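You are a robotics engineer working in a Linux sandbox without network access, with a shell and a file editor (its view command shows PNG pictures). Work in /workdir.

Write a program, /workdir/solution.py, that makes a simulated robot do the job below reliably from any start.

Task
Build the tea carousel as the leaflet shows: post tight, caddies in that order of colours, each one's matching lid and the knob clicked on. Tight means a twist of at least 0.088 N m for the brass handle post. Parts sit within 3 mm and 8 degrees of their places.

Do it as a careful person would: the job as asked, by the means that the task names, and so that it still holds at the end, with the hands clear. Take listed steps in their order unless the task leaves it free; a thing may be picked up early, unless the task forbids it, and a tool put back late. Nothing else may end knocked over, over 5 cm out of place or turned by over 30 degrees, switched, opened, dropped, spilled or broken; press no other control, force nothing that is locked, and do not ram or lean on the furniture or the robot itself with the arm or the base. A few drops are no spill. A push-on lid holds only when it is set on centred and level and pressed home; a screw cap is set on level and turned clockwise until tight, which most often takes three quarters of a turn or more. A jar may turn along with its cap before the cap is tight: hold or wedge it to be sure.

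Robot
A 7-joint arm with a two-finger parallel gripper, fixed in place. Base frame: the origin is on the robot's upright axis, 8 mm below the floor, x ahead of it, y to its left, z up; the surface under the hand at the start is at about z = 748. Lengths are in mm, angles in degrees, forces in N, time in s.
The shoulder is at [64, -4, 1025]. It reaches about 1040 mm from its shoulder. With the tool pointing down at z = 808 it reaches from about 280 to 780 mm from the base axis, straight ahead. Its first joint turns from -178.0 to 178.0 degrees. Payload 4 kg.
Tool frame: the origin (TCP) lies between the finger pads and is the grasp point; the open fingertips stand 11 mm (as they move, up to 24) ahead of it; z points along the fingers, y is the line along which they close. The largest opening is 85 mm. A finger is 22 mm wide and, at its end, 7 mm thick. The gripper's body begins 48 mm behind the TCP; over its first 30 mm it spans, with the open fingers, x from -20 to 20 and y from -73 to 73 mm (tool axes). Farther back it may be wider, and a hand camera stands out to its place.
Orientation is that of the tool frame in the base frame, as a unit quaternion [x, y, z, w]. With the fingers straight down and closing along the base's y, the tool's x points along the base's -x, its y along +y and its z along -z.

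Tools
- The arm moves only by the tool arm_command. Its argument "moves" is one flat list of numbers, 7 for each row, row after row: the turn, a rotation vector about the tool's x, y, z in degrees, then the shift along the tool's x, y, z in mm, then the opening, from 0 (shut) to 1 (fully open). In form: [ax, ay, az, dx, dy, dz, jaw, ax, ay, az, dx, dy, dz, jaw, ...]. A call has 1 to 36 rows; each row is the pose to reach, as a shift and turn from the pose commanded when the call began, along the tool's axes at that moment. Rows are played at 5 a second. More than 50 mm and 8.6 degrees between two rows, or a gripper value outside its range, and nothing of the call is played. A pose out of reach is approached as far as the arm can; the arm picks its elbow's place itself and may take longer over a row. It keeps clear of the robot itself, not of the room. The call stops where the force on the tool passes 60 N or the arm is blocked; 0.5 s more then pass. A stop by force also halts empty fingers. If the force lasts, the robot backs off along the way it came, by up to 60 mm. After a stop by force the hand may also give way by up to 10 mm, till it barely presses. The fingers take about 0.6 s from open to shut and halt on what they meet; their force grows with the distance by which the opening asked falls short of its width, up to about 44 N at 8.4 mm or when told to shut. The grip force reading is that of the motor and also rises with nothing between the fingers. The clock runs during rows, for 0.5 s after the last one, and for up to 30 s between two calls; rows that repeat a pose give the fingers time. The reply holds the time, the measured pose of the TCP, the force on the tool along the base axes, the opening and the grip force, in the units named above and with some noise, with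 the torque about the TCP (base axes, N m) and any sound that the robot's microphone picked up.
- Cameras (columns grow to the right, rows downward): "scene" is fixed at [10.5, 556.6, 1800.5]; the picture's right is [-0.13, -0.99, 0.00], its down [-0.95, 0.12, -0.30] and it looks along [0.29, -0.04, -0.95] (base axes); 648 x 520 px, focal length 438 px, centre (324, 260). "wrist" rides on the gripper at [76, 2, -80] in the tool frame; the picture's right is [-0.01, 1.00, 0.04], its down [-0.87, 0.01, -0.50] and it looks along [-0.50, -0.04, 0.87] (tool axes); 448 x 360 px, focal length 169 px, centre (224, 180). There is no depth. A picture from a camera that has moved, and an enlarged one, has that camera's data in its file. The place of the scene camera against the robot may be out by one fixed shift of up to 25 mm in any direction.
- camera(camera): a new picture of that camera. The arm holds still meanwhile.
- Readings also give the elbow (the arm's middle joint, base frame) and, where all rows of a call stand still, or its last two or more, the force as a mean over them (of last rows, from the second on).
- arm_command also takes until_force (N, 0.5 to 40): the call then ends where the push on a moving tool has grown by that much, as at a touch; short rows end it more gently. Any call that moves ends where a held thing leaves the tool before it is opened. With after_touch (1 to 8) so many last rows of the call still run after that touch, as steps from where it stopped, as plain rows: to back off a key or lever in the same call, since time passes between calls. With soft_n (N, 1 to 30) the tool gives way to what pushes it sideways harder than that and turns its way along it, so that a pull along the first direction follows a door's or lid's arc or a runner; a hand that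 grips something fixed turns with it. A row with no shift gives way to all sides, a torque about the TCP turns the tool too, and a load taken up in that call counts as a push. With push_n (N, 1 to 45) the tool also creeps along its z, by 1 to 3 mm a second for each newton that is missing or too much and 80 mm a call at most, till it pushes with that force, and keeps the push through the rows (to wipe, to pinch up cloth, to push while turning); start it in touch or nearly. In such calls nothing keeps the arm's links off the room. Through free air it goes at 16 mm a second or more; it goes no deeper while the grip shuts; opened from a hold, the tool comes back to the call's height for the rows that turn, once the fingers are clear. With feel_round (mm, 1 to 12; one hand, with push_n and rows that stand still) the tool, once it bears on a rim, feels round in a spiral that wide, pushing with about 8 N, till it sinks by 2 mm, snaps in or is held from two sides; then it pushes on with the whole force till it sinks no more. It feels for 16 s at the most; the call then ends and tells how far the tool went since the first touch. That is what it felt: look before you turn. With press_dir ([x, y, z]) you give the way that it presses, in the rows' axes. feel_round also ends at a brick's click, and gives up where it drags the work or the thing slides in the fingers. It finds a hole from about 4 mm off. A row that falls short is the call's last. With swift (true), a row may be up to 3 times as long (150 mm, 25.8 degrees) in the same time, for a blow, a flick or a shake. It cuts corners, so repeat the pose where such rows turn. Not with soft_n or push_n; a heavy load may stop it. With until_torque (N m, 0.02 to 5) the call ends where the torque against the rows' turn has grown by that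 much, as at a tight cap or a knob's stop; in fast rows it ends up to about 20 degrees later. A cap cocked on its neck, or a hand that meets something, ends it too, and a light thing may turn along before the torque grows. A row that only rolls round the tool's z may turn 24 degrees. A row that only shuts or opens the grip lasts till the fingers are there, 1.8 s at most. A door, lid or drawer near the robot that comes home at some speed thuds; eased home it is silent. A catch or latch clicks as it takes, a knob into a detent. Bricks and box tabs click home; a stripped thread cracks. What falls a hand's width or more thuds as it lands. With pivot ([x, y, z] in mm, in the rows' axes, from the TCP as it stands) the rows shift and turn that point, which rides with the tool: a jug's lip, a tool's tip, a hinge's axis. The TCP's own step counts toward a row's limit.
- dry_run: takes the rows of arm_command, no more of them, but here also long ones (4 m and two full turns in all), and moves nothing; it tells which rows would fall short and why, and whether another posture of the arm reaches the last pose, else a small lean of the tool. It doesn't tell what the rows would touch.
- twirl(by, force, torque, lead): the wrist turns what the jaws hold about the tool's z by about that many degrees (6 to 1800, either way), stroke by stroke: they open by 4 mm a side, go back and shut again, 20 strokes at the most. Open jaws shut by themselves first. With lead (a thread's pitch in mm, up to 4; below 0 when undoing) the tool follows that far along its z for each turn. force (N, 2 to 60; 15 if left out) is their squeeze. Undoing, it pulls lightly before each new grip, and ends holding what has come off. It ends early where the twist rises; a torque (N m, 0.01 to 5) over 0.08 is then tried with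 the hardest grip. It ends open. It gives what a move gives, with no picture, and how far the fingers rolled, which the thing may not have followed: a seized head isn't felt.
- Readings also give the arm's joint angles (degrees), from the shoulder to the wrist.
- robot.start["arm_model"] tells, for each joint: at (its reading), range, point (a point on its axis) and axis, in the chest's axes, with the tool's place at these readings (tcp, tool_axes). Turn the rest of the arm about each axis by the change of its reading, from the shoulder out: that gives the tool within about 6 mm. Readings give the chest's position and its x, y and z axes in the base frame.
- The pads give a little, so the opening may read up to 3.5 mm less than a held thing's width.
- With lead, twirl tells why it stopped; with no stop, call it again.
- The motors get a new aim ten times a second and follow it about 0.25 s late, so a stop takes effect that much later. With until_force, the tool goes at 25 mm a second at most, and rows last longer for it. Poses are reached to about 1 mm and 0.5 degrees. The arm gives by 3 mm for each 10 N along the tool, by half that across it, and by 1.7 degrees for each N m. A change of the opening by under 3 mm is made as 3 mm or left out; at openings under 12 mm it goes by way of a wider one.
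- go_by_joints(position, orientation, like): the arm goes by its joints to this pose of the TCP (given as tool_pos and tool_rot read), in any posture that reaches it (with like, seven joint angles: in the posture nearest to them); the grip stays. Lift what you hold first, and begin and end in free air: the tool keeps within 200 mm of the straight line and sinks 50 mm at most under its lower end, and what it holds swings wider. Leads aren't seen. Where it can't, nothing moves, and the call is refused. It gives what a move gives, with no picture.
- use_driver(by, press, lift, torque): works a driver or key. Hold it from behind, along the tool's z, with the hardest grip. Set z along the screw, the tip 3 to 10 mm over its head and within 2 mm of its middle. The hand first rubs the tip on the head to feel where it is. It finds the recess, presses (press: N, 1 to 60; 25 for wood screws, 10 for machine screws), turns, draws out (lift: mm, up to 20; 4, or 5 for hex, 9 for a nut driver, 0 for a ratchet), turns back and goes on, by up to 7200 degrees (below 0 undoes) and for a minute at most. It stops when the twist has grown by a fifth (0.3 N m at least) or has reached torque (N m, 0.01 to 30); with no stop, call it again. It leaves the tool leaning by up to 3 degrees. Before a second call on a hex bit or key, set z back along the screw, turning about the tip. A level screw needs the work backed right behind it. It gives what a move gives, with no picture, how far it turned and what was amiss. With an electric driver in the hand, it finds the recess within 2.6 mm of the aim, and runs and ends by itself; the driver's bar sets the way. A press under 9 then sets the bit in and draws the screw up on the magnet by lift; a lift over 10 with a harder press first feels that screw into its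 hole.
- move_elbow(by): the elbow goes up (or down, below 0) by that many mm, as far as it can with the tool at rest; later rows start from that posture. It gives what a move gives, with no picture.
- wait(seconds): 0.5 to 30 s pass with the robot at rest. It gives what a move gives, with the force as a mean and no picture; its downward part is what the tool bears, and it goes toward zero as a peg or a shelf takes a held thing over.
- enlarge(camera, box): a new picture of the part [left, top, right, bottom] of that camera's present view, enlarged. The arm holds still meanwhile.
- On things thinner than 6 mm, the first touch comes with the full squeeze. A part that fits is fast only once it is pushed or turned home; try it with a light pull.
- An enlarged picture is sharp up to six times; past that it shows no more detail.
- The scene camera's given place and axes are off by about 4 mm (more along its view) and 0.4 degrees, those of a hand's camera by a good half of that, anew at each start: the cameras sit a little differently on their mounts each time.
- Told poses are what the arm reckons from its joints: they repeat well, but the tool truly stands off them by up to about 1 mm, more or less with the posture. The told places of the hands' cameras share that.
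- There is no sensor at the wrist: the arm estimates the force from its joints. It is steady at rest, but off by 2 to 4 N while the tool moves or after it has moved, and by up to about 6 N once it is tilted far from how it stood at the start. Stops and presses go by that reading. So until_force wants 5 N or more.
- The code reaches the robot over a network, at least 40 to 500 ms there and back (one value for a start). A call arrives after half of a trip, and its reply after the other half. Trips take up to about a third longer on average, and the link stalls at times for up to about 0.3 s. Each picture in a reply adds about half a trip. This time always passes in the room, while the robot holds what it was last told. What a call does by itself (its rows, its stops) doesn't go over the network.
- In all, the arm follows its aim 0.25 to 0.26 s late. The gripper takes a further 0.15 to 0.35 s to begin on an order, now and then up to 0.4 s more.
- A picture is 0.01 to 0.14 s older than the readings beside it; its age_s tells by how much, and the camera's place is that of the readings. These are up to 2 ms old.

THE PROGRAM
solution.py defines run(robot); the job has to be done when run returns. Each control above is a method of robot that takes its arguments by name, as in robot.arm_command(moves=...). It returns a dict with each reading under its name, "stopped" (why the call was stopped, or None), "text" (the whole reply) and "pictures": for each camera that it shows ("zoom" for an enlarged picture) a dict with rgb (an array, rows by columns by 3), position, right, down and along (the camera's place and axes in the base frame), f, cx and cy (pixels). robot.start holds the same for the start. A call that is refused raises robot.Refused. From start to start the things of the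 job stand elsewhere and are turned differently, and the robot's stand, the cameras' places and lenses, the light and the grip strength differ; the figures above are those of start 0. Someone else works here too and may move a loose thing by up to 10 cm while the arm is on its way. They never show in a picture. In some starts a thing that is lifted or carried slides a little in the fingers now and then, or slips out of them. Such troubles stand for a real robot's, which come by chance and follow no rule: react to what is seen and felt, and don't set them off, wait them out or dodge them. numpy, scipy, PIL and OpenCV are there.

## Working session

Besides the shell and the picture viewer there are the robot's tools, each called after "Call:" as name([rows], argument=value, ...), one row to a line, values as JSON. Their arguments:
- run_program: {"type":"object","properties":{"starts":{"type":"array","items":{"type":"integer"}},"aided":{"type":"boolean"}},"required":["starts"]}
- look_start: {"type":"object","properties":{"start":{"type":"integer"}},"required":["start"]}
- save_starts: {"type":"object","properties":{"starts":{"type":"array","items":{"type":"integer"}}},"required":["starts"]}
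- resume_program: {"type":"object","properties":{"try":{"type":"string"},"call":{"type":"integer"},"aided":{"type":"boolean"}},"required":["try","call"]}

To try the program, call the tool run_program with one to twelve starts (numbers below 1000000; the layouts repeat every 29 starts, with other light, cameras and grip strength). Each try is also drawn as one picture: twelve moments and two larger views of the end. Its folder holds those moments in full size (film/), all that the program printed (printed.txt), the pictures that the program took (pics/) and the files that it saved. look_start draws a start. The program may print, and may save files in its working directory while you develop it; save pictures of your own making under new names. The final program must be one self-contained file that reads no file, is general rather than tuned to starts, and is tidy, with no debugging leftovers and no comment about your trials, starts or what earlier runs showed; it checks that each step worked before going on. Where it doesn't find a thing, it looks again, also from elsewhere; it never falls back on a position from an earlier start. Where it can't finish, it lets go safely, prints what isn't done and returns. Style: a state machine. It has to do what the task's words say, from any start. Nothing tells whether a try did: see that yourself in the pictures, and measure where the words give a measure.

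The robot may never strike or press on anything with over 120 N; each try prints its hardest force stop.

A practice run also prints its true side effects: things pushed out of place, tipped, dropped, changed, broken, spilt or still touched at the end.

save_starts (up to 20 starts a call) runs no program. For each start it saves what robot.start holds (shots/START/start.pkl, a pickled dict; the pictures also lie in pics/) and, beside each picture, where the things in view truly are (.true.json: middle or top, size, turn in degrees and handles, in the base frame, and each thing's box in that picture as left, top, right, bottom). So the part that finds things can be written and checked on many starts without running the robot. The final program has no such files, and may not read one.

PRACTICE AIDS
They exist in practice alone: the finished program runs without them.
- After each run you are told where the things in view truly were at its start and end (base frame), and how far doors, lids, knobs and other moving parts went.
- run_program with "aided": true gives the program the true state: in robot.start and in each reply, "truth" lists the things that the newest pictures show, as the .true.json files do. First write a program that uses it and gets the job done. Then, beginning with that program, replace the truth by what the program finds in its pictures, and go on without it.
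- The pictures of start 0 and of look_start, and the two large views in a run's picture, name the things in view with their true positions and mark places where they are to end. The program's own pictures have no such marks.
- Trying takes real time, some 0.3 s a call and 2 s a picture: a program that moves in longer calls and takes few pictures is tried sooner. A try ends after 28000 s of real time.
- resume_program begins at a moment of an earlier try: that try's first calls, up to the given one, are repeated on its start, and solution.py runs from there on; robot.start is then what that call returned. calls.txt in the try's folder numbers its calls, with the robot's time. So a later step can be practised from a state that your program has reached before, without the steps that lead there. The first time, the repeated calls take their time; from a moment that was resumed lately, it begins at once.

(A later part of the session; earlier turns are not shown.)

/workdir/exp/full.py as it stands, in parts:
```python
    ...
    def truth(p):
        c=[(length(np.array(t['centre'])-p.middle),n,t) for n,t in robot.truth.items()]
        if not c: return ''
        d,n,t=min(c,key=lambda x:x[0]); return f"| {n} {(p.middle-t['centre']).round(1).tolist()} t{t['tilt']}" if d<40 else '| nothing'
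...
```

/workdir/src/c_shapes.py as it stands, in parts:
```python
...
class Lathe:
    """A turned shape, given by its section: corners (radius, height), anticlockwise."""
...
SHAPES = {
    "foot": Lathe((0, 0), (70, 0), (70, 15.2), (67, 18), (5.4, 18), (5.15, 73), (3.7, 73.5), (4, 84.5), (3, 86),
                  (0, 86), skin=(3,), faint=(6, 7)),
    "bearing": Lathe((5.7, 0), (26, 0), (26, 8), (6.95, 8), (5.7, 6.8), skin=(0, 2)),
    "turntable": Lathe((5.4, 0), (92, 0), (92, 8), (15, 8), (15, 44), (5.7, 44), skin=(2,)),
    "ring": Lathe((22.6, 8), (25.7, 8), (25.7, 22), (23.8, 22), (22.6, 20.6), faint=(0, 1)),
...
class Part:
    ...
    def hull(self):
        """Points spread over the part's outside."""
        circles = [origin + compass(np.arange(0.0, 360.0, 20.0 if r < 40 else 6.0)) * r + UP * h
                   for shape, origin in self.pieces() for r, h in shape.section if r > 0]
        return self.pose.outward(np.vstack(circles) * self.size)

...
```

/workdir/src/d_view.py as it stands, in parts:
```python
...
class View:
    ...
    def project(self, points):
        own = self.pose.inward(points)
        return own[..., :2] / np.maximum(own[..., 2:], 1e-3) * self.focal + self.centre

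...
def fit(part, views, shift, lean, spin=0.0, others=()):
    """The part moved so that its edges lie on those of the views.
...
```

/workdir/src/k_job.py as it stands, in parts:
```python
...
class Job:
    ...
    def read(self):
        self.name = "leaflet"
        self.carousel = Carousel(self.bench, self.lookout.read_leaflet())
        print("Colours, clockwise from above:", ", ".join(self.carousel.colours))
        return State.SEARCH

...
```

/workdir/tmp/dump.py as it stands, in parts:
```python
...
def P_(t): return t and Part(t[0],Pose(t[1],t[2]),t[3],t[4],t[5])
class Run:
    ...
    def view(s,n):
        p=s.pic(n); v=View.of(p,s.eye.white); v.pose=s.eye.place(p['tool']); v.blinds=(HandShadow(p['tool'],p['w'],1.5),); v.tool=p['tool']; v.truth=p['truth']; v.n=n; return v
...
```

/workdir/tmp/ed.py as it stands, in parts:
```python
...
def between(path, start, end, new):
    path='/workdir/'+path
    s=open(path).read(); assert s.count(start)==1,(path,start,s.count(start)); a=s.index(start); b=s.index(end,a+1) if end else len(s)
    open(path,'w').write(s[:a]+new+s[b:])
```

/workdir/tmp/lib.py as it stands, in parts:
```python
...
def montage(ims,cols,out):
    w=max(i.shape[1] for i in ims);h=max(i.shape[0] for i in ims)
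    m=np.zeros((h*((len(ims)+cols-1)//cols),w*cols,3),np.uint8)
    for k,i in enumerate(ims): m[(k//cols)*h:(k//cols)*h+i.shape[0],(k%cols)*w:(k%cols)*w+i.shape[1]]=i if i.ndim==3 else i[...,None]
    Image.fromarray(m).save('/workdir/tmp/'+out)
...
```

```bash
cd /workdir && cat src/k_job.py; cat exp/full.py exp/stop1.py; cat tmp/ed.py; cat tmp/say; cat tmp/calls
```

```text
# ---------------------------------------------------------------- the state machine

class State(Enum):
    MEASURE = auto()    # find the foot, the kit's size and the cameras' errors
    READ = auto()       # read the order of colours off the leaflet
    SEARCH = auto()     # find the parts whose places are unknown
    CHOOSE = auto()     # decide what is to be done next
    TURN = auto()       # turn the turntable till the next ring is handy
    PICK = auto()
    PUT_ASIDE = auto()  # put the held part on the board, to make room or to grip it anew
    MOUNT = auto()
    CHECK = auto()      # see that the part sits in its place
    SCREW = auto()
    PRESS = auto()
    RECOVER = auto()    # after a setback: free the hand and look again
    REVIEW = auto()     # look the finished carousel over
    RETIRE = auto()     # let go, take the hand away and report
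    END = auto()


MOST_TRIES = 7
MOUNTING_LEAN = 32.0
DETOUR = 2.0  # what it costs to put a part down and grip it anew
EASY_REACH = 680.0  # from the shoulder's axis, for an upright tool over the post


class Job:
    """Each state has a method of its name, which gives the next state or raises a Setback."""

    def __init__(self, robot):
        self.robot = robot
        self.arm = Arm(robot)
        self.eye = HandCamera(self.arm)
        self.bench = Bench()
        self.planner = Planner(self.arm, self.eye, self.bench)
        self.hand = Hand(self.arm, self.planner, self.bench)
        self.lookout = Lookout(self.hand, self.eye)
        self.carousel = None
        self.site = None      # where the foot is to stand
        self.name = "foot"    # the part in work
        self.goals = []       # where it may be put aside; none if it is to be mounted
        self.done = []
        self.tries = Counter()
        self.failed_grips = []
        self.scene_is_fresh = True

    def run(self):
        state = State.MEASURE
        while state is not State.END:
            try:
                state = getattr(self, state.name.lower())()
            except (Setback, self.robot.Refused) as setback:
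                print(f"Setback in {state.name} ({self.name}): {setback}")
                self.tries[self.name] += 1
                state = State.RECOVER if self.tries[self.name] < MOST_TRIES else State.RETIRE

    def count(self, what, most):
        self.tries[self.name, what] += 1
        if self.tries[self.name, what] > most:
            raise Setback(f"no headway with {what}")

    def measure(self):
        self.lookout.measure_kit(thorough=self.tries["foot"] > 1)
        return State.READ

    def read(self):
        self.name = "leaflet"
        self.carousel = Carousel(self.bench, self.lookout.read_leaflet())
        print("Colours, clockwise from above:", ", ".join(self.carousel.colours))
        return State.SEARCH

    def search(self):
        if not self.scene_is_fresh:
            self.lookout.overview()
            for part in list(self.lookout.forget_moved(set(self.bench.parts) - set(self.carousel.mounted))):
                self.lookout.register(part)
        self.scene_is_fresh = False
        self.tries[self.name, "searching"] += 1
        self.lookout.find_missing(thorough=self.tries[self.name, "searching"] > 1)
        if self.name in self.bench.parts:
            self.tries[self.name, "searching"] = 0
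        return State.CHOOSE if self.tries[self.name, "searching"] < 3 else State.RETIRE

    def choose(self):
        carousel = self.carousel
        self.name, self.goals = next((name for name in carousel.steps if name not in self.done), None), []
        if self.name is None:
            return State.REVIEW
        if "foot" not in self.bench.parts:
            self.name = "foot"
        if self.name not in self.bench.parts:
            return State.SEARCH
        if self.name in carousel.mounted:
            return State.CHECK
        self.site = carousel.anchor.pose.p
        if "turntable" not in carousel.mounted:
            self.make_room()
        elif kind_of(self.name) in ("caddy", "lid"):
            if not carousel.riders():
                carousel.spin(60 * round(wrap(self.ring_heading() - 110) / -60))
            if self.turn_needed():
                return State.TURN
        return State.PICK

    def make_room(self):
        """Turns first to parts that the turntable would cover, and then to a foot that stands too far off."""
        foot = self.bench.parts["foot"]
        away = flat(foot.pose.p - self.arm.shoulder)
        if length(away) > EASY_REACH + 8 and self.name == "bearing":
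            self.site = foot.pose.p - unit(away) * (length(away) - EASY_REACH + 5)
            self.name, self.goals = "foot", [foot.at(Pose(self.site, foot.pose.R))]
        rim = SHAPES["turntable"].radius * foot.size
        for part in self.bench.others("turntable", "bearing", *self.carousel.mounted):
            if np.linalg.norm((part.hull() - self.site)[:, :2], axis=1).min() < rim + 6:
                self.name, self.goals = part.name, self.waiting_places(part, [UP] if part.tilt < 40 else lying_axes(part))

    def waiting_places(self, part, axes):
        """The part on free spots of the board, with these axes, in which x is the way from the robot."""
        places = []
        for spot, axis in product(self.bench.free_spots(part, self.arm.shoulder, self.site), axes):
            axis = turn(UP * self.arm.bearing(spot)) @ axis
            places.append(part.at(Pose(spot, np.column_stack([*across(axis), axis]))).resting(axis, spot))
        return places

    def ring_heading(self):
        """Which way the ring in work lies from the post; 0 is straight away from the robot."""
        centre = self.carousel.anchor.pose.p
        return wrap(azimuth(self.carousel.seat(self.name).pose.p - centre) - self.arm.bearing(centre))

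    def turn_needed(self):
        """The least turn of the turntable that brings the ring in work within easy reach."""
        centre, seat = self.carousel.anchor.pose.p, self.carousel.seat(self.name)
        out = unit(flat(seat.pose.p - centre))
        tools = [Pose(flat(seat.pose.p) + UP * (centre[2] + 75), attitude(azimuth(out), np.cross(UP, out) * lean))
                 for lean in (0, 10)]

        def trouble(angle):
            poses = [tool.turned(UP * angle, centre) for tool in tools]
            return max(self.planner.effort(pose) + self.bench.crowding(pose, 55, self.bench.parts) for pose in poses)

        troubles = {angle: trouble(angle) for angle in range(-190, 191, 10)}
        if troubles[0] < min(troubles.values()) + 0.5:
            return 0
        return min(range(-180, 181, 10), key=lambda a: max(troubles[a - 10], troubles[a + 10]) + abs(a) / 150)

    def turn(self):
        self.count("turning", 6)
        angle = self.turn_needed()
        arc = next(filter(None, (self.planner.stroke(self.carousel, np.clip(angle, -most, most))
                                 for most in (90, 60, 30))), None)
        if arc is None:
            raise Setback("the turntable cannot be turned")
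        self.hand.sweep(arc)
        self.carousel.spin(wrap(azimuth(arc[-1].R[:, 0]) - azimuth(arc[0].R[:, 0])) - 4 * np.sign(angle))
        self.lookout.follow(self.carousel)
        return State.CHOOSE

    def plan_grip(self, part):
        """A grip that gets the part to its goal or, where that is much easier, into a better posture on a free spot."""
        if self.goals:
            return self.planner.transfer(part, self.goals, failed=self.failed_grips)[1]
        aim = [self.carousel.seat(part.name)], MOUNTING_LEAN
        best, grip = self.planner.transfer(part, *aim, self.failed_grips)
        detours = [] if part.kind == "turntable" else [[UP]] if part.tilt < 40 else [[UP], lying_axes(part)]
        for count, axes in enumerate(detours, 1):
            goals = self.waiting_places(part, axes)
            if goals and best > DETOUR * count + 2:
                cost, other = self.planner.transfer(part, goals, failed=self.failed_grips)
                if other:
                    goal = self.planner.landing(part, other, goals)[1][0]
                    self.bench.add(goal)
                    cost = max(cost, min(self.planner.transfer(goal, *aim)[0], 15)) + DETOUR * count
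                    self.bench.add(part)
                if cost < best:
                    best, grip, self.goals = cost, other, goals
            aim = goals, MOST_LEAN
        return grip

    def pick(self):
        self.count("picking", 3 * MOST_TRIES)
        part = self.bench.parts[self.name]
        grip = self.plan_grip(part)
        if grip is None:
            raise Setback(f"there is no way to grip the {part.name}")
        rise = max(part.hull()[:, 2].max() + 20, self.bench.level + 70) - grip.tips()[:, 2].min()
        self.hand.travel(self.arm.within_reach(grip.tool.shifted(grip.way_out * rise)), grip.opening)
        seen = self.lookout.glance(part, 1.2, 0.4 if part.tilt < 4 else 2, 1)
        self.bench.add(seen)
        if length(seen.middle - part.middle) > 3 or angle_between(seen.axis, part.axis) > 5:
            return State.CHOOSE
        grip.tool = grip.tool.turned(swing(part.axis, seen.axis), part.middle).shifted(seen.middle - part.middle)
        self.failed_grips.append(grip)
        self.hand.take(seen, grip)
        self.failed_grips.clear()
        return State.PUT_ASIDE if self.goals else State.MOUNT

    def look_in_hand(self):
        self.hand.held = self.lookout.glance(self.hand.held, 1.5, 2, 1)

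    def put_aside(self):
        self.look_in_hand()
        _, way = self.planner.landing(self.hand.held, self.hand.grip, self.goals)
        if way is None:
            raise Setback(f"the {self.name} has shifted in the fingers")
        self.hand.set_down(*way)
        self.look_again()
        return State.CHOOSE

    def look_again(self):
        """Renews what is known of the loose part in work."""
        if self.name in self.bench.parts and self.name not in self.carousel.mounted[1:]:
            self.lookout.register(self.bench.parts.pop(self.name))

    def mount(self):
        hand, joint, seat = self.hand, JOINTS[kind_of(self.name)], self.carousel.seat(self.name)
        self.look_in_hand()
        _, way = self.planner.landing(hand.held, hand.grip, [seat], MOUNTING_LEAN + 8)
        if way is None:
            raise Setback(f"the {self.name} has shifted in the fingers")
        hand.travel(way[1].raised(joint.entry * seat.size + 18))
        view = self.eye.picture(np.vstack([hand.held.hull(), seat.hull()]), 25)
        hand.held = self.lookout.refit(hand.held, view, 1.0, 1.5, 1)
        if self.name != "turntable":
            base = self.lookout.refit(self.carousel.base(self.name), view, (1.2, 1.2, 0.6), 0.3, 1.5)
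            seat = self.carousel.seat(self.name, base)
        self.arm.clicked = False
        hand.slide_on(seat, joint)
        hand.let_go()
        self.carousel.mounted.append(self.name)
        return State.CHECK

    def is_seated(self, name):
        """Whether a picture from where the hand is shows the part in its place."""
        seat = self.carousel.seat(name)
        try:
            part = self.lookout.glance(seat, 1.2, 1.5, 1)
        except Setback:
            return False
        off = part.pose.p - seat.pose.p - UP * JOINTS[seat.kind].proud * (name not in self.done)
        return length(off) < 3 and part.tilt < 5

    def verify(self, name):
        """Looks from up to two sides; a part that is not in its place counts as loose again."""
        sights = []
        while len(sights) < 2:
            tool = self.planner.viewpoint(self.carousel.seat(name), sights)
            self.hand.travel(tool or self.arm.pose, FULL_OPENING)
            if self.is_seated(name):
                return
            sights.append(self.eye.place(self.arm.pose).R[:, 2])
        self.name = name
        self.carousel.mounted.remove(name)
        self.done = [other for other in self.done if other != name]
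        raise Setback(f"the {name} does not sit in its place")

    def check(self):
        self.lookout.follow(self.carousel)
        if not self.is_seated(self.name):
            self.verify(self.name)
        if self.name == "post":
            return State.SCREW
        return State.PRESS if JOINTS[kind_of(self.name)].proud else self.tick_off()

    def tick_off(self):
        self.done.append(self.name)
        return State.CHOOSE

    def screw(self):
        """Turns the post till the foot and the turntable go along with it, and then tightens it."""
        for _ in range(9):
            self.hand.screw_stroke(self.bench.parts["post"])
            if self.turntable_went_along():
                break
        twist = self.hand.tighten(self.bench.parts["post"])
        went_along = self.turntable_went_along()
        self.hand.draw_off(self.bench.parts["post"].on_axis(SHAPES["post"].height)[2])
        if twist < TIGHT or not (went_along or twist > 2 * TIGHT):
            raise Setback(f"the post took a twist of only {twist:.2f} N m")
        print(f"The post took a twist of {twist:.2f} N m.")
        self.lookout.follow(self.carousel)
        return self.tick_off()

    def turntable_went_along(self):
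        before = self.carousel.anchor
        view, around = self.eye.picture(before.hull(), 5), self.bench.around(before)
        after = max((try_fit(before.at(before.pose.turned(UP * angle, before.pose.p)), view, around, 1.0, 0.2, 5)
                     for angle in (0, -15, -30, -45)), key=evidence)
        turned = wrap(azimuth(after.pose.R[:, 0]) - azimuth(before.pose.R[:, 0]))
        self.carousel.spin(turned)
        return abs(wrap(6 * turned)) / 6 > 5

    def press(self):
        if not self.arm.clicked:
            self.hand.press_home(self.bench.parts[self.name])
        if not self.arm.clicked:
            self.carousel.mounted.remove(self.name)
            raise Setback(f"the {self.name} did not click on")
        self.lookout.follow(self.carousel)
        return self.tick_off()

    def free_hand(self):
        """Puts down what the hand holds, as it lies in the fingers, and brings the hand up."""
        hand = self.hand
        if hand.has_hold:
            self.arm.move(self.arm.within_reach(self.arm.pose.raised(20)), shift=10)
            places = self.waiting_places(hand.held, [UP, *lying_axes(hand.held), -UP])
            _, way = self.planner.landing(hand.held, hand.grip, places)
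            if way is None:
                raise Setback(f"there is no free place for the {hand.load.name}")
            hand.set_down(*way)
        else:
            if hand.load:
                self.bench.add(hand.held.resting(hand.held.axis, flat(hand.held.middle) + UP * self.bench.level))
            hand.load = None
            hand.draw_off(max(self.arm.pose.p[2], self.bench.level + 70))

    def recover(self):
        self.free_hand()
        if self.carousel is None:
            return State.READ if self.bench.parts else State.MEASURE
        self.look_again()
        if self.carousel.mounted != ["foot"]:
            self.lookout.follow(self.carousel)
        elif "foot" in self.bench.parts:
            self.lookout.register(self.bench.parts.pop("foot"))
        return State.CHOOSE

    def review(self):
        self.name = "carousel"
        self.lookout.follow(self.carousel)
        for name in self.carousel.steps:
            if kind_of(name) in ("knob", "lid") and not self.is_seated(name):
                self.verify(name)
        return State.RETIRE

    def retire(self):
        arm, hand = self.arm, self.hand
        try:
            self.free_hand()
        except (Setback, self.robot.Refused):
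            arm.move(arm.pose.at_height(self.bench.level), shift=4, until_force=TOUCH)
            hand.draw_off(arm.pose.p[2] + 40)
        arm.move(arm.within_reach(arm.pose.at_height(max(arm.pose.p[2], self.bench.level + 300))))
        steps = self.carousel.steps if self.carousel else ["the whole carousel"]
        undone = [name for name in steps if name not in self.done]
        print("Not done: " + ", ".join(undone) if undone else "The carousel is built.")
        return State.END


def run(robot):
    Job(robot).run()
def _pk(p): return (p.kind,p.pose.p,p.pose.R,p.size,p.colour,p.quality)
def _d(p): return f'{p.name} {p.pose.p.round(1).tolist()} t{p.tilt:.1f} q{p.quality:.2f} e{evidence(p):.0f}'
def run(robot):
    robot=Spy(robot); say=robot.say; J=Job(robot); dump=[]; t0=time.time()
    pic=HandCamera.picture
    def picture(s,*a): v=pic(s,*a); v.n=robot.n; return v
    HandCamera.picture=picture
    def note(what,g,view,res,extra=None):
        dump.append(dict(what=what,n=view.n,guess=_pk(g),res=res and _pk(res),error=J.eye.error,white=view.white,level=J.bench.level,bench=[_pk(p) for p in J.bench.others()],held=J.hand.load and _pk(J.hand.held),extra=extra))
    def truth(p):
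        c=[(length(np.array(t['centre'])-p.middle),n,t) for n,t in robot.truth.items()]
        if not c: return ''
        d,n,t=min(c,key=lambda x:x[0]); return f"| {n} {(p.middle-t['centre']).round(1).tolist()} t{t['tilt']}" if d<40 else '| nothing'
    idf=Lookout.identify
    def identify(s,g,view): r=idf(s,g,view); note('id',g,view,r); say('id',view.n,f'g{g.quality:.2f} t{g.tilt:.0f} ->',_d(r),'d',round(length(r.middle-g.middle),1),truth(r)); return r
    Lookout.identify=identify
    rf=Lookout.refit
    def refit(s,g,view,*a):
        try: r=rf(s,g,view,*a)
        except Setback: note('refit',g,view,None,a); say('refit',view.n,'FAILED',g.name); raise
        note('refit',g,view,r,a); say('refit',view.n,_d(r),'d',(r.pose.p-g.pose.p).round(1).tolist(),truth(r)); return r
    Lookout.refit=refit
    fo=Lookout.follow
    def follow(s,c):
        a=c.anchor; fo(s,c); b=c.anchor; say('follow',robot.n,_d(b),'d',(b.pose.p-a.pose.p).round(1).tolist(),'spin',round(wrap(azimuth(b.pose.R[:,0])-azimuth(a.pose.R[:,0])),1),truth(b))
    Lookout.follow=follow
    tr=Planner.transfer
    def transfer(s,*a,**k): r=tr(s,*a,**k); say('plan',round(r[0],1),r[1] and (r[1].family[1:],round(lean_of(r[1].tool)),round(r[1].opening))); return r
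    Planner.transfer=transfer
    for st in State:
        if st is State.END: continue
        def wrap_(st=st,f=getattr(J,st.name.lower())):
            def g():
                say('STATE',st.name,J.name,'n',robot.n,'t',robot.last['t'],'real',round(time.time()-t0))
                if DEV_STOP(J,st) and st is not State.RETIRE: return State.RETIRE
                try: return f()
                except Setback as e: say('SETBACK',st.name,J.name,e); raise
            return g
        setattr(J,st.name.lower(),wrap_())
    try: J.run()
    except Exception: traceback.print_exc(); say(traceback.format_exc())
    finally: pickle.dump(dump,open('dump.pkl','wb')); say('END real',round(time.time()-t0))
def DEV_STOP(J,st): return sum(v for k,v in J.tries.items() if isinstance(k,str))>=6
def DEV_STOP(J,st): return sum(v for k,v in J.tries.items() if isinstance(k,str))>=3 or len(J.done)>=6
def sub(path, old, new):
    path='/workdir/'+path
    s=open(path).read(); assert s.count(old)==1,(path,old,s.count(old)); open(path,'w').write(s.replace(old,new))
def between(path, start, end, new):
    path='/workdir/'+path
    s=open(path).read(); assert s.count(start)==1,(path,start,s.count(start)); a=s.index(start); b=s.index(end,a+1) if end else len(s)
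    open(path,'w').write(s[:a]+new+s[b:])
#!/bin/bash
# usage: say run_start [regex]
grep '^#' /workdir/runs/$1/log.txt | grep -E "${2:-.}" | sed -e 's/^# //' -e 's/, /,/g' -e 's/| [a-z ]* \[/|[/' -e 's/np.float64//g' -e 's/STATE //'
#!/bin/bash
# usage: calls run_start from to
awk -v a=$2 -v b=$3 '$1>=a && $1<=b && $1 ~ /^[0-9]+$/ && $2!="enlarge"' /workdir/runs/$1/log.txt | sed -e "s/ arm_c {'moves': / m/" -e "s/'//g" -e 's/, /,/g' -e 's/  */ /g' -e 's/the force on the tool changed by as much as was asked/FORCE/' -e 's/until_force: /uf/' -e 's/M \[[^,]*,[^,]*,\([^]]*\)\]/Mz \1/' | cut -c1-${4:-260}
```

```bash
cd /workdir && cat tmp/dump.py tmp/t18.py exp/dev.py; ls runs | tail; tmp/say 014_start0 'post' | head -40
```

```text
exec(open('/workdir/tmp/lib.py').read())
np.set_printoptions(linewidth=200,suppress=True)
def P_(t): return t and Part(t[0],Pose(t[1],t[2]),t[3],t[4],t[5])
class Run:
    def __init__(s,name):
        s.d=d=f'/workdir/runs/{name}'; s.meta=json.load(open(d+'/meta.json')); s.dump=pickle.load(open(d+'/dump.pkl','rb'))
        fs=[f for f in sorted(glob.glob(d+'/pics/*.png'),key=lambda f:int(os.path.basename(f).split('_')[0])) if not os.path.basename(f).startswith('000')]
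        s.files=dict(zip(map(int,s.meta),fs[-len(s.meta):]))
        p=s.pic(1); e=s.eye=HandCamera.__new__(HandCamera); e.plain=View.of(p); tool=p['tool']; e.told=Pose(tool.inward(e.plain.pose.p),tool.R.T@e.plain.pose.R)
        e.error=s.dump[0]['error'] if s.dump else np.zeros(6); e.white=s.dump[0]['white'] if s.dump else None
    def pic(s,n):
        m=s.meta[str(n)]; p=load_pic(s.files[n]); p.update(tool=Pose(np.array(m['pos']),Rotation.from_quat(m['rot']).as_matrix()),w=m['w'],truth={t['name']:t for t in m['truth'] or []}); return p
    def view(s,n):
        p=s.pic(n); v=View.of(p,s.eye.white); v.pose=s.eye.place(p['tool']); v.blinds=(HandShadow(p['tool'],p['w'],1.5),); v.tool=p['tool']; v.truth=p['truth']; v.n=n; return v
    def lookout(s,r):
        L=Lookout.__new__(Lookout); L.bench=Bench(); L.bench.level=r['level']; L.eye=s.eye
        for t in r['bench']: L.bench.add(P_(t))
        return L
    def show(s,ns,cols,k=1,kind=None,lines=True):
        ims=[]
        for n in ns:
            v=s.view(n); ps=[P_(r['res'] or r['guess']) for r in s.dump if r['n']==n and kind in(None,r['guess'][0])]
            im=draw(v,ps if lines else [],ps,k,spacing=2); cv2.putText(im,str(n),(4,16),0,.6,(0,255,0),2); ims.append(im)
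        montage(ims,cols,'a.png')
if __name__=='__main__' and sys.argv[0].endswith('dump.py'):
    Run(sys.argv[1]).show([int(a) for a in sys.argv[3:]],abs(int(sys.argv[2])),lines=int(sys.argv[2])>0)
exec(open('/workdir/tmp/dump.py').read())
R=Run('014_start0'); ims=[]
for n in (117,121,111,132,136,143,150,222):
    v=R.view(n); p=[P_(r['res']) for r in R.dump if r['n']==n and r['guess'][0]=='post'][0]
    u=v.project(p.hull()); c=(u.min(0)+u.max(0))/2; h=(u.max(0)-u.min(0)).max()/2*1.1; k=200/h
    M=np.array([[k,0,200-k*c[0]],[0,k,200-k*c[1]]]); im=cv2.warpAffine(np.clip(v.rgb*1.4,0,255).astype('u1'),M,(400,400),flags=cv2.INTER_CUBIC)
    for q in v.project(p.outline(v,(),2.5)[0]):
        x,y=np.round(M@[*q,1]).astype(int); im[y:y+2,x:x+2]=(255,0,255)
    ims.append(im)
montage(ims,4,'a.png')

import json, pickle, time, traceback
DEV_MODEL={'at': [46.62, 15.32, -1.07, 87.85, 0.19, 76.88, 132.27], 'range': [[-175.0, 175.0], [-126.0, 126.0], [-175.0, 175.0], [2.0, 145.0], [-175.0, 175.0], [-117.0, 117.0], [-175.0, 175.0]], 'point': [[60.0, 0.0, -128.4], [63.9, -3.7, 0.0], [106.7, 32.3, 202.9], [140.2, 77.0, 405.8], [272.0, 231.5, 358.4], [341.2, 307.9, 334.2], [340.8, 308.1, 166.8]], 'axis': [[0.0, 0.0, 1.0], [-0.7269, 0.6868, 0.0], [-0.1815, -0.1921, -0.9645], [-0.7391, 0.6735, 0.005], [-0.655, -0.7205, 0.2278], [-0.7397, 0.673, 0.0018], [0.0019, -0.0006, 1.0]], 'slides': [False, False, False, False, False, False, False], 'tcp': [340.5, 308.2, 24.7], 'tool_axes': [[-1.0, 0.0005, 0.0019], [0.0005, 1.0, 0.0006], [-0.0019, 0.0006, -1.0]]}
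class Spy:
    """dev only: logs every call"""
    def __init__(s, robot):
        s.r=robot; s.start=robot.start; s.Refused=robot.Refused; s.n=0; s.log=open('log.txt','w'); s.last=robot.start; s.meta={}
        s.start.setdefault('arm_model',DEV_MODEL); s.truth={}; s.note(s.start)
    def note(s,r):
        for t in r.get('truth',[]) or []: s.truth[t['name']]=t
    def say(s,*a):
        print('#',*a,file=s.log,flush=True)
    def __getattr__(s,name):
        f=getattr(s.r,name)
        def g(**k):
            try: r=f(**k)
            except s.Refused as e:
                s.n+=1; print(s.n,name,'REFUSED',e,file=s.log,flush=True); raise
            s.n+=1; s.note(r)
            kk={a:(len(b)//7 if a=='moves' else (np.round(b,2).tolist() if not isinstance(b,(str,bool)) else b)) for a,b in k.items()}
            if 'tool_pos' in r:
                s.last=r
                extra=[l for l in r['text'].split('\n') if l.split(':')[0] not in ('t','tool_pos','tool_rot','force','mean force','moment','gripper_width','gripper_force','joint angles','elbow','chest position','chest axes',"joints allow a turn about the tool's z of")]
                print(s.n,name[:5],kk,'t',r['t'],'p',r['tool_pos'],'F',r.get('mean force',r['force']),'M',r['moment'],'w',r['gripper_width'],r['gripper_force'],'q',[round(q) for q in r['joint angles']],extra or '',file=s.log,flush=True)
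            elif r['pictures']:
                s.meta[s.n]=dict(cam=k['camera'],pos=s.last['tool_pos'],rot=s.last['tool_rot'],w=s.last['gripper_width'],truth=r.get('truth'))
                json.dump(s.meta,open('meta.json','w'))
                print(s.n,name,kk,file=s.log,flush=True)
            else: print(s.n,name,kk,r['text'],file=s.log,flush=True)
            return r
        return g
013_start2
013_start3
013_start4
013_start5
013_start6
013_start7
013_start8
013_start9
014_start0
014_start1
id 66 g0.28 t95 -> post [56.3,546.1,776.2] t98.5 q0.39 e52 d 8.1 |[1.1,-2.6,2.6] t95
id 68 g0.39 t99 -> post [51.9,547.4,770.1] t95.5 q0.45 e85 d 4.7 |[-1.1,-2.4,-1.5] t95
id 70 g0.18 t84 -> post [52.4,547.5,770.5] t96.1 q0.43 e74 d 10.1 |[-2.2,-1.2,-1.5] t95
id 72 g0.43 t96 -> post [52.5,548.3,771.8] t95.7 q0.42 e54 d 1.7 |[-1.8,-0.7,0.0] t95
PICK post n 104 t 261.1 real 292
refit 106 post [53.1,547.7,770.6] t95.1 q0.41 e65 d [0.6,-0.6,-1.2] |[-1.6,-1.0,-0.7] t95
PUT_ASIDE post n 110 t 281.0 real 312
refit 111 post [51.5,548.5,795.7] t96.0 q0.47 e52 d [-0.6,0.1,0.6] |[-1.1,-1.0,-0.3] t95
id 117 g0.47 t95 -> post [109.0,625.7,769.8] t95.7 q0.47 e91 d 5.3 |[0.6,-0.3,-2.0] t95
id 119 g0.47 t96 -> post [108.1,625.0,770.5] t95.0 q0.37 e41 d 2.0 |[-1.0,0.1,-0.8] t95
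CHOOSE post n 119 t 306.1 real 353
PICK post n 119 t 306.1 real 353
refit 121 post [108.9,625.2,770.0] t95.0 q0.39 e57 d [0.9,0.2,-0.4] |[-0.1,0.3,-1.3] t95
PUT_ASIDE post n 125 t 330.0 real 376
refit 126 post [109.1,625.6,796.6] t94.8 q0.51 e51 d [0.8,0.6,0.9] |[1.3,0.2,0.5] t95
id 132 g0.51 t0 -> post [71.8,615.5,755.7] t0.9 q0.42 e72 d 0.3 |[-0.3,-1.1,-1.5] t0
id 134 g0.42 t1 -> post [71.1,614.3,754.8] t0.8 q0.40 e62 d 1.1 |[-0.3,-1.7,-2.4] t0
CHOOSE post n 134 t 354.8 real 406
PICK post n 134 t 354.8 real 406
refit 136 post [70.5,615.6,755.3] t0.8 q0.35 e41 d [-0.7,1.3,0.5] |[-1.0,-0.3,-1.9] t0
MOUNT post n 140 t 374.9 real 425
refit 141 post [70.6,615.6,781.2] t0.5 q0.50 e63 d [0.0,0.7,0.6] |[-1.7,-0.3,-1.0] t0
refit 143 post [368.4,584.3,853.1] t1.3 q0.49 e65 d [0.4,0.1,-3.8] |[1.2,-1.0,-2.1] t1
CHECK post n 147 t 391.4 real 449
refit 150 post [367.4,583.5,827.4] t1.1 q0.32 e30 d [0.7,0.1,1.7] |[0.9,-1.0,-2.8] t0
SCREW post n 150 t 393.8 real 453
CHOOSE post n 213 t 535.8 real 741
refit 222 post [367.5,586.0,825.9] t0.9 q0.40 e56 d [1.1,0.4,0.1] |[-1.0,0.3,0.7] t0
```

```bash
cd /workdir && cat > tmp/t19.py <<'E'
exec(open('/workdir/tmp/dump.py').read())
R=Run('014_start0'); ims=[]
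for n in (117,121,132,134,136,150):
    v=R.view(n); p=[P_(r['res']) for r in R.dump if r['n']==n and r['guess'][0]=='post'][0]
    u=v.project(p.hull()); c=(u.min(0)+u.max(0))/2; h=(u.max(0)-u.min(0)).max()/2*1.1; k=250/h
    M=np.array([[k,0,250-k*c[0]],[0,k,250-k*c[1]]]); im=cv2.warpAffine(np.clip(v.rgb*1.4,0,255).astype('u1'),M,(500,500),flags=cv2.INTER_CUBIC)
    ims.append(im); print(n,v.truth.get('brass handle post') or [t for t in v.truth.values() if 'post' in t['name']])
montage(ims,3,'a.png')
E
export OMP_NUM_THREADS=1; python3 tmp/t19.py; cat tmp/lib.py
```

```text
117 {'name': 'brass handle post', 'centre': [74.0, 611.0, 768.0], 'size': [26.0, 26.0, 75.0], 'yaw': -84.0, 'tilt': 95, 'foot_top_z': [748.0, 787.0]}
121 {'name': 'brass handle post', 'centre': [74.0, 611.0, 768.0], 'size': [26.0, 26.0, 75.0], 'yaw': -84.0, 'tilt': 95, 'foot_top_z': [748.0, 787.0]}
132 {'name': 'brass handle post', 'centre': [72.0, 616.0, 795.0], 'size': [26.0, 26.0, 75.0], 'yaw': -30.0, 'tilt': 0, 'foot_top_z': [757.0, 832.0]}
134 {'name': 'brass handle post', 'centre': [72.0, 616.0, 795.0], 'size': [26.0, 26.0, 75.0], 'yaw': -30.0, 'tilt': 0, 'foot_top_z': [757.0, 832.0]}
136 {'name': 'brass handle post', 'centre': [72.0, 616.0, 795.0], 'size': [26.0, 26.0, 75.0], 'yaw': -30.0, 'tilt': 0, 'foot_top_z': [757.0, 832.0]}
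150 {'name': 'brass handle post', 'centre': [367.0, 584.0, 868.0], 'size': [26.0, 26.0, 75.0], 'yaw': 146.0, 'tilt': 0, 'foot_top_z': [830.0, 905.0]}
import glob,json,os,sys,pickle
for f in sorted(glob.glob('/workdir/src/*.py')): exec(compile(open(f).read(),f,'exec'))
from PIL import Image
def load_pic(f):
    d=json.load(open(f[:-4]+'.json')); d={k:np.array(v) if isinstance(v,list) else v for k,v in d.items()}
    d['rgb']=np.array(Image.open(f).convert('RGB')); d['file']=f; return d
def load_run(d):
    d=f'/workdir/runs/{d}' if os.path.isdir(f'/workdir/runs/{d}') else sorted(glob.glob(f'/workdir/runs/{d}*'))[0]
    meta=json.load(open(d+'/meta.json')); fs=[f for f in sorted(glob.glob(d+'/pics/*.png'),key=lambda f:int(os.path.basename(f).split('_')[0])) if not os.path.basename(f).startswith('000')]
    out=[]
    for (n,m),f in zip(meta.items(),fs[-len(meta):]):
        p=load_pic(f); p.update(n=int(n),cam=m['cam'],tool=Pose(np.array(m['pos']),Rotation.from_quat(m['rot']).as_matrix()),w=m['w'],truth={t['name']:t for t in m['truth'] or []}); out.append(p)
    return out
def montage(ims,cols,out):
    w=max(i.shape[1] for i in ims);h=max(i.shape[0] for i in ims)
    m=np.zeros((h*((len(ims)+cols-1)//cols),w*cols,3),np.uint8)
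    for k,i in enumerate(ims): m[(k//cols)*h:(k//cols)*h+i.shape[0],(k%cols)*w:(k%cols)*w+i.shape[1]]=i if i.ndim==3 else i[...,None]
    Image.fromarray(m).save('/workdir/tmp/'+out)
def draw(view,parts,others=(),k=2,crop=None,names=False,spacing=1.5):
    im=cv2.resize(np.clip(view.rgb,0,255).astype('u1'),None,fx=k,fy=k,interpolation=cv2.INTER_CUBIC if k>=1 else cv2.INTER_AREA)
    for p in parts:
        pts,_=p.outline(view,[o for o in others if o is not p],max(spacing,3*view.pixel_size(p.middle)/k))
        for u in (view.project(pts)+.5)*k-.5:
            x,y=np.round(u).astype(int); im[y:y+1+(k>=2),x:x+1+(k>=2)]=(255,0,255) if p.colour!='red' else (0,255,255)
        if names:
            u=(view.project(p.middle)*k).astype(int); cv2.putText(im,f'{p.name} {p.quality:.2f}',(int(u[0])-40,int(u[1])),0,.4,(0,255,0))
    return im
def upright(kind,c,s,colour=''):
    return Part(kind,Pose(np.array(c,float)-UP*SHAPES[kind].height*s/2,np.eye(3)),s,colour)
```

View /workdir/tmp/a.png

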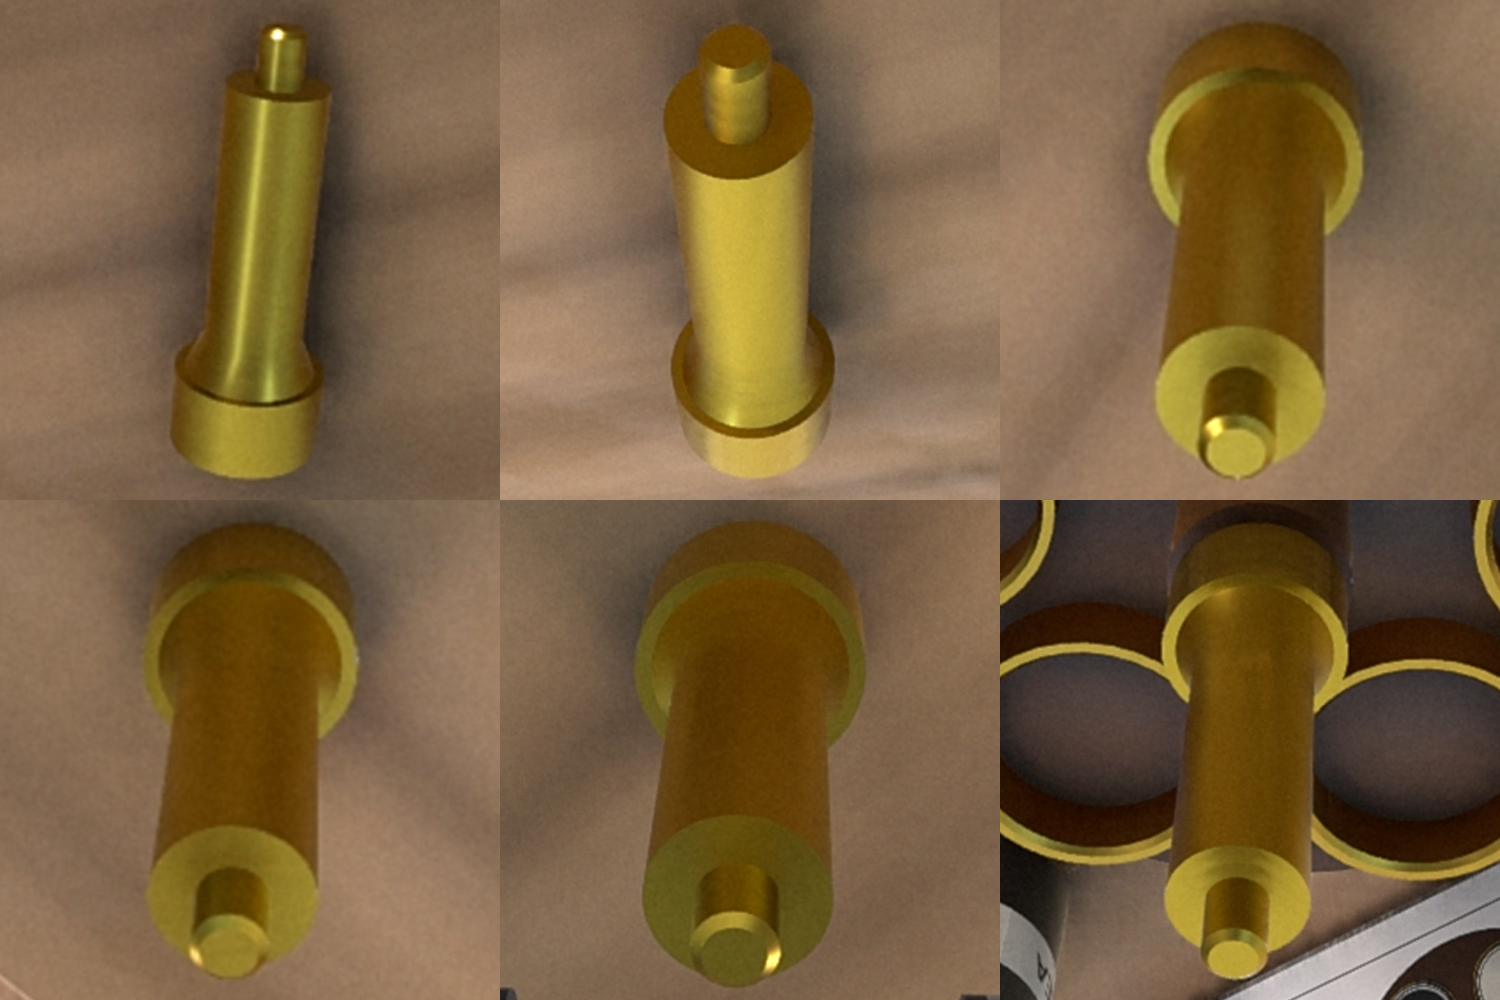

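```bash
cd /workdir && cat > tmp/t20.py <<'E'
exec(open('/workdir/tmp/dump.py').read())
R=Run('014_start0')
ns=(68,117,121,111,132,134,136,143,150)
V=[R.view(n) for n in ns]; P=[[P_(r['res']) for r in R.dump if r['n']==n and r['guess'][0]=='post'][0] for n in ns]
x=dict(hc=15,rf=12,hf=22,rs=9,hs=70,rp=4,ch=1.0)
def make(x): return Lathe((5.3,0),(14,0),(14,x['hc']),(x['rf'],x['hc']),(x['rs'],x['hf']),(x['rs'],x['hs']),(x['rp'],x['hs']),(x['rp'],80-x['ch']),(x['rp']-x['ch'],80),(0,80),(0,14.5),(4.3,14.5),(4.3,1.1),skin=(1,4),faint=(4,))
def score(x,keep=False,w=1.0):
    SHAPES['post']=make(x); out=[fit(fit(p,[v],w,w),[v],.3,.3) for p,v in zip(P,V)]
    if keep: P[:]=out
    return np.mean([p.quality for p in out])
best=score(x,True,2.5); print(best)
for step in (1,.5,.25):
    for k in x:
        for sg in (1,-1):
            while True:
                y=dict(x); y[k]+=sg*step*dict(hf=2,ch=.3,rp=.3,rs=.4,rf=.4).get(k,1); s=score(y)
                if s>best+.001: x,best=y,score(y,True)
                else: break
    print(step,round(best,3),x,flush=True)
for p,v in zip(P,V): print(v.n,round(p.quality,2),(p.middle-v.truth['brass handle post']['centre']).round(1),round(p.tilt,1))
E
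export OMP_NUM_THREADS=1; time python3 tmp/t20.py
```

```text
0.6455063275766765
1 0.646 {'hc': 15, 'rf': 12, 'hf': 22, 'rs': 9, 'hs': 70, 'rp': 4, 'ch': 1.0}
0.5 0.647 {'hc': 15, 'rf': 12, 'hf': 23.0, 'rs': 9, 'hs': 70, 'rp': 4, 'ch': 1.0}
0.25 0.651 {'hc': 15, 'rf': 12, 'hf': 23.0, 'rs': 9, 'hs': 70, 'rp': 3.925, 'ch': 1.0}
68 0.62 [-2.  -2.4 -2.6] 96.7
117 0.64 [ 0.4  0.3 -2.2] 96.0
121 0.69 [ 0.4  0.  -1.4] 95.0
111 0.66 [-1.3 -1.  -0.4] 95.8
132 0.74 [-0.1 -0.8 -1.7] 0.2
134 0.69 [-0.8 -1.9 -2.7] 0.2
136 0.67 [-1.2 -0.3 -1.4] 0.2
143 0.57 [ 0.2 -1.  -0.9] 0.6
150 0.58 [-1.  -0.6 -0.1] 0.2
real	0m53.975s
user	0m43.096s
sys	0m10.857s
```

```bash
cd /workdir && python3 - <<'E'
exec(open('tmp/ed.py').read())
between('src/c_shapes.py','    "post": Lathe(','    "knob": Lathe','''    "post": Lathe((5.3, 0), (14, 0), (14, 15), (12, 15), (9, 23), (9, 70), (4, 70), (4, 79), (3, 80), (0, 80),
                  (0, 14.5), (4.3, 14.5), (4.3, 1.1), skin=(1, 4), faint=(4,)),
''')
E
tmp/say 014_start0 '# id' | grep -v post | cut -c1-110; echo; tmp/say 014_start1 | cut -c1-130
```

```text
id 27 g0.86 t0 -> turntable [151.6,722.7,756.5] t0.1 q0.58 e1233 d 2.7 |[-1.4,-0.3,-0.7] t0
id 30 g0.73 t0 -> black caddy [492.5,522.7,756.6] t0.4 q0.65 e292 d 3.9 |[-1.3,0.6,-0.0] t0
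id 33 g0.68 t0 -> white caddy [444.8,150.1,748.3] t0.2 q0.58 e241 d 5.8 |[-0.2,1.1,0.7] t0
id 35 g0.64 t0 -> yellow caddy [257.0,384.6,756.9] t0.4 q0.65 e287 d 3.4 |[-0.8,0.6,0.2] t0
id 37 g0.62 t0 -> blue caddy [535.5,325.4,756.6] t0.4 q0.71 e335 d 5.2 |[-0.3,1.3,-0.0] t0
id 39 g0.55 t0 -> green caddy [481.2,267.7,756.8] t0.4 q0.73 e346 d 4.4 |[-0.7,0.6,0.1] t0
id 41 g0.44 t0 -> blue caddy [422.7,460.1,804.6] t170.2 q0.34 e40 d 17.4 |[1.7,-2.3,12.7] t0
id 43 g0.34 t170 -> blue caddy [426.8,476.2,798.0] t158.3 q0.46 e46 d 7.9 |[2.5,3.7,7.6] t0
id 46 g0.44 t0 -> red caddy [670.0,336.0,747.9] t0.4 q0.71 e330 d 6.1 |[-0.8,0.9,0.3] t0
id 49 g0.85 t0 -> yellow lid [174.2,432.4,756.9] t0.3 q0.71 e170 d 3.5 |[-0.8,-0.6,0.2] t0
id 51 g0.81 t0 -> blue lid [416.1,465.3,756.4] t0.6 q0.64 e144 d 2.8 |[-0.8,0.3,-0.3] t0
id 53 g0.79 t0 -> white lid [326.4,299.7,757.4] t0.5 q0.71 e169 d 5.3 |[-0.5,-0.3,0.7] t0
id 55 g0.71 t0 -> red lid [402.4,326.4,756.3] t0.7 q0.67 e156 d 5.1 |[-0.5,0.5,-0.3] t0
id 57 g0.71 t0 -> black lid [344.0,415.7,756.3] t0.7 q0.59 e127 d 3.9 | nothing
id 59 g0.61 t0 -> green lid [282.7,307.6,756.1] t0.7 q0.63 e139 d 3.5 |[-1.2,0.6,-0.6] t0
id 62 g0.98 t0 -> bearing [18.8,632.3,757.1] t0.4 q0.71 e162 d 3.8 |[-0.2,-0.7,-0.1] t0
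id 64 g0.63 t0 -> knob [144.8,520.4,756.4] t0.2 q0.69 e125 d 2.9 |[-1.1,0.4,0.0] t0
id 278 g0.65 t0 -> white caddy [272.0,374.8,773.3] t55.0 q0.33 e50 d 26.3 | nothing
id 280 g0.33 t55 -> white caddy [269.9,374.0,778.1] t58.6 q0.33 e47 d 4.6 | nothing
id 296 g0.59 t0 -> yellow caddy [217.6,464.5,756.9] t0.3 q0.67 e304 d 3.4 |[-0.5,-0.5,0.3] t0

MEASURE foot n 1 t 0.0 real 0
READ foot n 25 t 54.7 real 69
SEARCH leaflet n 25 t 54.7 real 69
id 27 g1.04 t0 -> turntable [622.9,418.4,756.6] t0.3 q0.54 e1078 d 2.8 |[-0.2,-0.7,-0.2] t0
id 29 g0.82 t0 -> red caddy [674.4,-31.0,757.0] t0.4 q0.67 e297 d 2.8 |[-0.7,-0.2,-0.4] t0
id 31 g0.72 t0 -> blue caddy [394.0,-57.7,756.9] t0.3 q0.70 e320 d 2.5 |[-0.1,0.1,-0.4] t0
id 33 g0.68 t0 -> black caddy [670.2,75.4,757.0] t0.5 q0.65 e284 d 2.9 |[-0.9,-0.8,-0.4] t0
id 35 g0.65 t0 -> yellow caddy [624.6,-189.0,748.3] t0.5 q0.66 e292 d 7.0 |[-0.5,-0.3,-0.0] t0
id 37 g0.62 t0 -> white caddy [435.9,-231.1,776.5] t59.7 q0.31 e36 d 20.7 |[12.4,2.3,35.5] t0
id 39 g0.31 t60 -> white caddy [434.9,-230.2,773.0] t62.8 q0.18 e-44 d 5.4 |[13.7,3.8,30.4] t0
id 41 g0.56 t0 -> white caddy [704.7,-96.5,754.8] t16.1 q0.65 e284 d 4.1 |[-0.5,0.1,0.2] t16
id 43 g0.65 t16 -> white caddy [704.9,-96.8,754.4] t16.3 q0.63 e271 d 0.6 |[-0.2,0.1,-0.2] t16
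id 45 g0.55 t0 -> green caddy [672.2,199.0,756.9] t0.5 q0.71 e327 d 2.8 |[0.3,-0.8,-0.4] t0
id 47 g0.94 t0 -> blue lid [415.9,153.7,756.3] t0.9 q0.67 e155 d 2.0 |[-0.0,-1.3,-0.5] t0
id 49 g0.84 t0 -> white lid [426.4,61.7,757.6] t0.3 q0.74 e182 d 3.4 |[0.5,-0.3,0.8] t0
id 52 g0.79 t0 -> green lid [411.7,-131.6,755.7] t0.3 q0.65 e150 d 1.3 |[-0.3,-0.6,-1.2] t0
id 55 g0.78 t0 -> black lid [537.7,-191.7,746.7] t0.3 q0.67 e157 d 7.9 | nothing
id 57 g0.78 t0 -> yellow lid [512.0,70.7,757.3] t0.5 q0.72 e176 d 3.0 |[0.0,-0.2,0.5] t0
id 59 g0.47 t0 -> red lid [423.5,-207.4,746.7] t0.5 q0.69 e164 d 7.9 |[-0.4,-1.4,-2.1] t0
id 61 g0.94 t0 -> bearing [431.9,580.6,748.6] t0.4 q0.69 e154 d 6.4 |[-0.2,-0.4,-0.2] t0
id 63 g0.64 t0 -> knob [416.0,279.2,756.7] t0.2 q0.73 e134 d 2.5 |[0.0,-0.7,-0.9] t0
id 65 g0.21 t95 -> post [346.6,452.9,760.8] t82.9 q0.40 e58 d 4.3 |[0.5,-1.5,-1.0] t84
id 67 g0.40 t83 -> post [345.7,453.6,761.7] t84.3 q0.46 e86 d 0.8 |[-0.3,-1.3,-1.1] t84
CHOOSE leaflet n 67 t 151.7 real 163
PICK green caddy n 67 t 151.7 real 163
plan 1.1 (((0.0),0),0,59)
refit 69 green caddy [671.7,199.3,756.7] t0.3 q0.69 e302 d [-0.6,0.3,-0.2] |[-0.2,-0.7,-0.6] t0
PUT_ASIDE green caddy n 73 t 169.5 real 181
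refit 74 FAILED green caddy
SETBACK PUT_ASIDE green caddy the green caddy is not where it was expected
RECOVER green caddy n 74 t 169.5 real 182
SETBACK RECOVER green caddy something is in the way of the green caddy
RECOVER green caddy n 78 t 178.9 real 194
SETBACK RECOVER green caddy something is in the way of the green caddy
RECOVER green caddy n 81 t 187.9 real 206
RETIRE green caddy n 81 t 187.9 real 206
END real 226
```

```bash
cd /workdir && tmp/calls 014_start1 68 84 230; python3 tmp/dump.py 014_start1 2 69 74; cat runs/014_start1/printed.txt | tail -20
```

```text
68 m14} t 160.0 p [671.7,199.2,861.5] F [-3.45,-0.2,-0.2] Mz -0.11 w 59.1 0.0 q [6,59,-34,51,30,77,-33] 
70 m17,uf7.0} t 164.2 p [672.5,198.7,798.5] F [-3.08,1.54,0.09] Mz -0.06 w 59.1 0.2 q [6,63,-33,55,31,70,-34] 
71 m3} t 165.3 p [671.7,199.9,798.1] F [-4.09,1.69,0.66] Mz -0.04 w 59.1 0.0 q [5,63,-34,56,32,69,-34] 
72 m3} t 167.1 p [671.7,200.0,798.3] F [-3.95,1.81,0.99] Mz -0.03 w 45.8 80.3 q [5,63,-34,56,32,69,-34] 
73 m6} t 169.5 p [671.9,199.9,823.1] F [-2.29,1.32,0.0] Mz -0.2 w 45.8 79.6 q [5,62,-34,54,31,72,-34] 
75 m6} t 171.7 p [671.5,200.2,843.2] F [-1.75,1.63,1.67] Mz -0.21 w 45.8 79.6 q [5,60,-34,53,30,74,-34] 
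76 m19} t 176.2 p [527.1,-74.8,824.5] F [-2.65,0.37,-0.95] Mz -0.04 w 45.8 80.0 q [-22,39,-20,98,17,46,-80] 
77 m3} t 177.3 p [526.6,-74.3,825.5] F [-0.61,1.33,-0.44] Mz -0.11 w 45.8 79.8 q [-22,39,-20,99,17,45,-81] 
78 m19,uf7.0} t 178.9 p [527.0,-73.0,823.2] F [-0.6,0.7,-1.6] Mz -0.14 w 45.8 79.5 q [-22,39,-19,99,17,44,-81] ["stopped in row 5: FORCE; the commanded pose now lies on the rows line,as far along as the tool got"]
79 m6} t 180.6 p [526.3,-73.3,843.3] F [-0.22,-1.24,-0.59] Mz -0.29 w 45.8 79.1 q [-22,37,-20,98,16,47,-80] 
80 m26} t 186.5 p [524.4,-74.6,825.3] F [-2.11,-0.64,-0.6] Mz -0.09 w 45.8 79.9 q [-43,53,-60,98,52,62,56] 
81 m19,uf7.0} t 187.9 p [524.9,-74.6,823.2] F [-2.1,0.0,0.0] Mz -0.1 w 45.8 80.3 q [-43,54,-60,98,52,62,56] ["stopped in row 4: FORCE; the commanded pose now lies on the rows line,as far along as the tool got"]
82 m6} t 189.7 p [524.4,-74.4,842.7] F [-2.14,-0.21,-2.31] Mz -0.3 w 45.8 79.7 q [-44,52,-61,97,50,63,57] 
83 m26} t 195.5 p [526.3,-73.9,826.0] F [-2.08,-0.61,-0.08] Mz -0.12 w 45.8 79.6 q [-21,39,-19,98,16,45,-80] 
84 m19,uf7.0} t 197.0 p [527.0,-73.7,823.1] F [-2.6,-0.4,1.1] Mz -0.05 w 45.8 79.8 q [-21,39,-18,98,16,45,-79] ["stopped in row 5: FORCE; the commanded pose now lies on the rows line,as far along as the tool got"]
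Colours, clockwise from above: green, yellow, red, black, white, blue
Setback in PUT_ASIDE (green caddy): the green caddy is not where it was expected
Setback in RECOVER (green caddy): something is in the way of the green caddy
Setback in RECOVER (green caddy): something is in the way of the green caddy
Not done: bearing, turntable, post, knob, green caddy, yellow caddy, red caddy, black caddy, white caddy, blue caddy, green lid, yellow lid, red lid, black lid, white lid, blue lid
```

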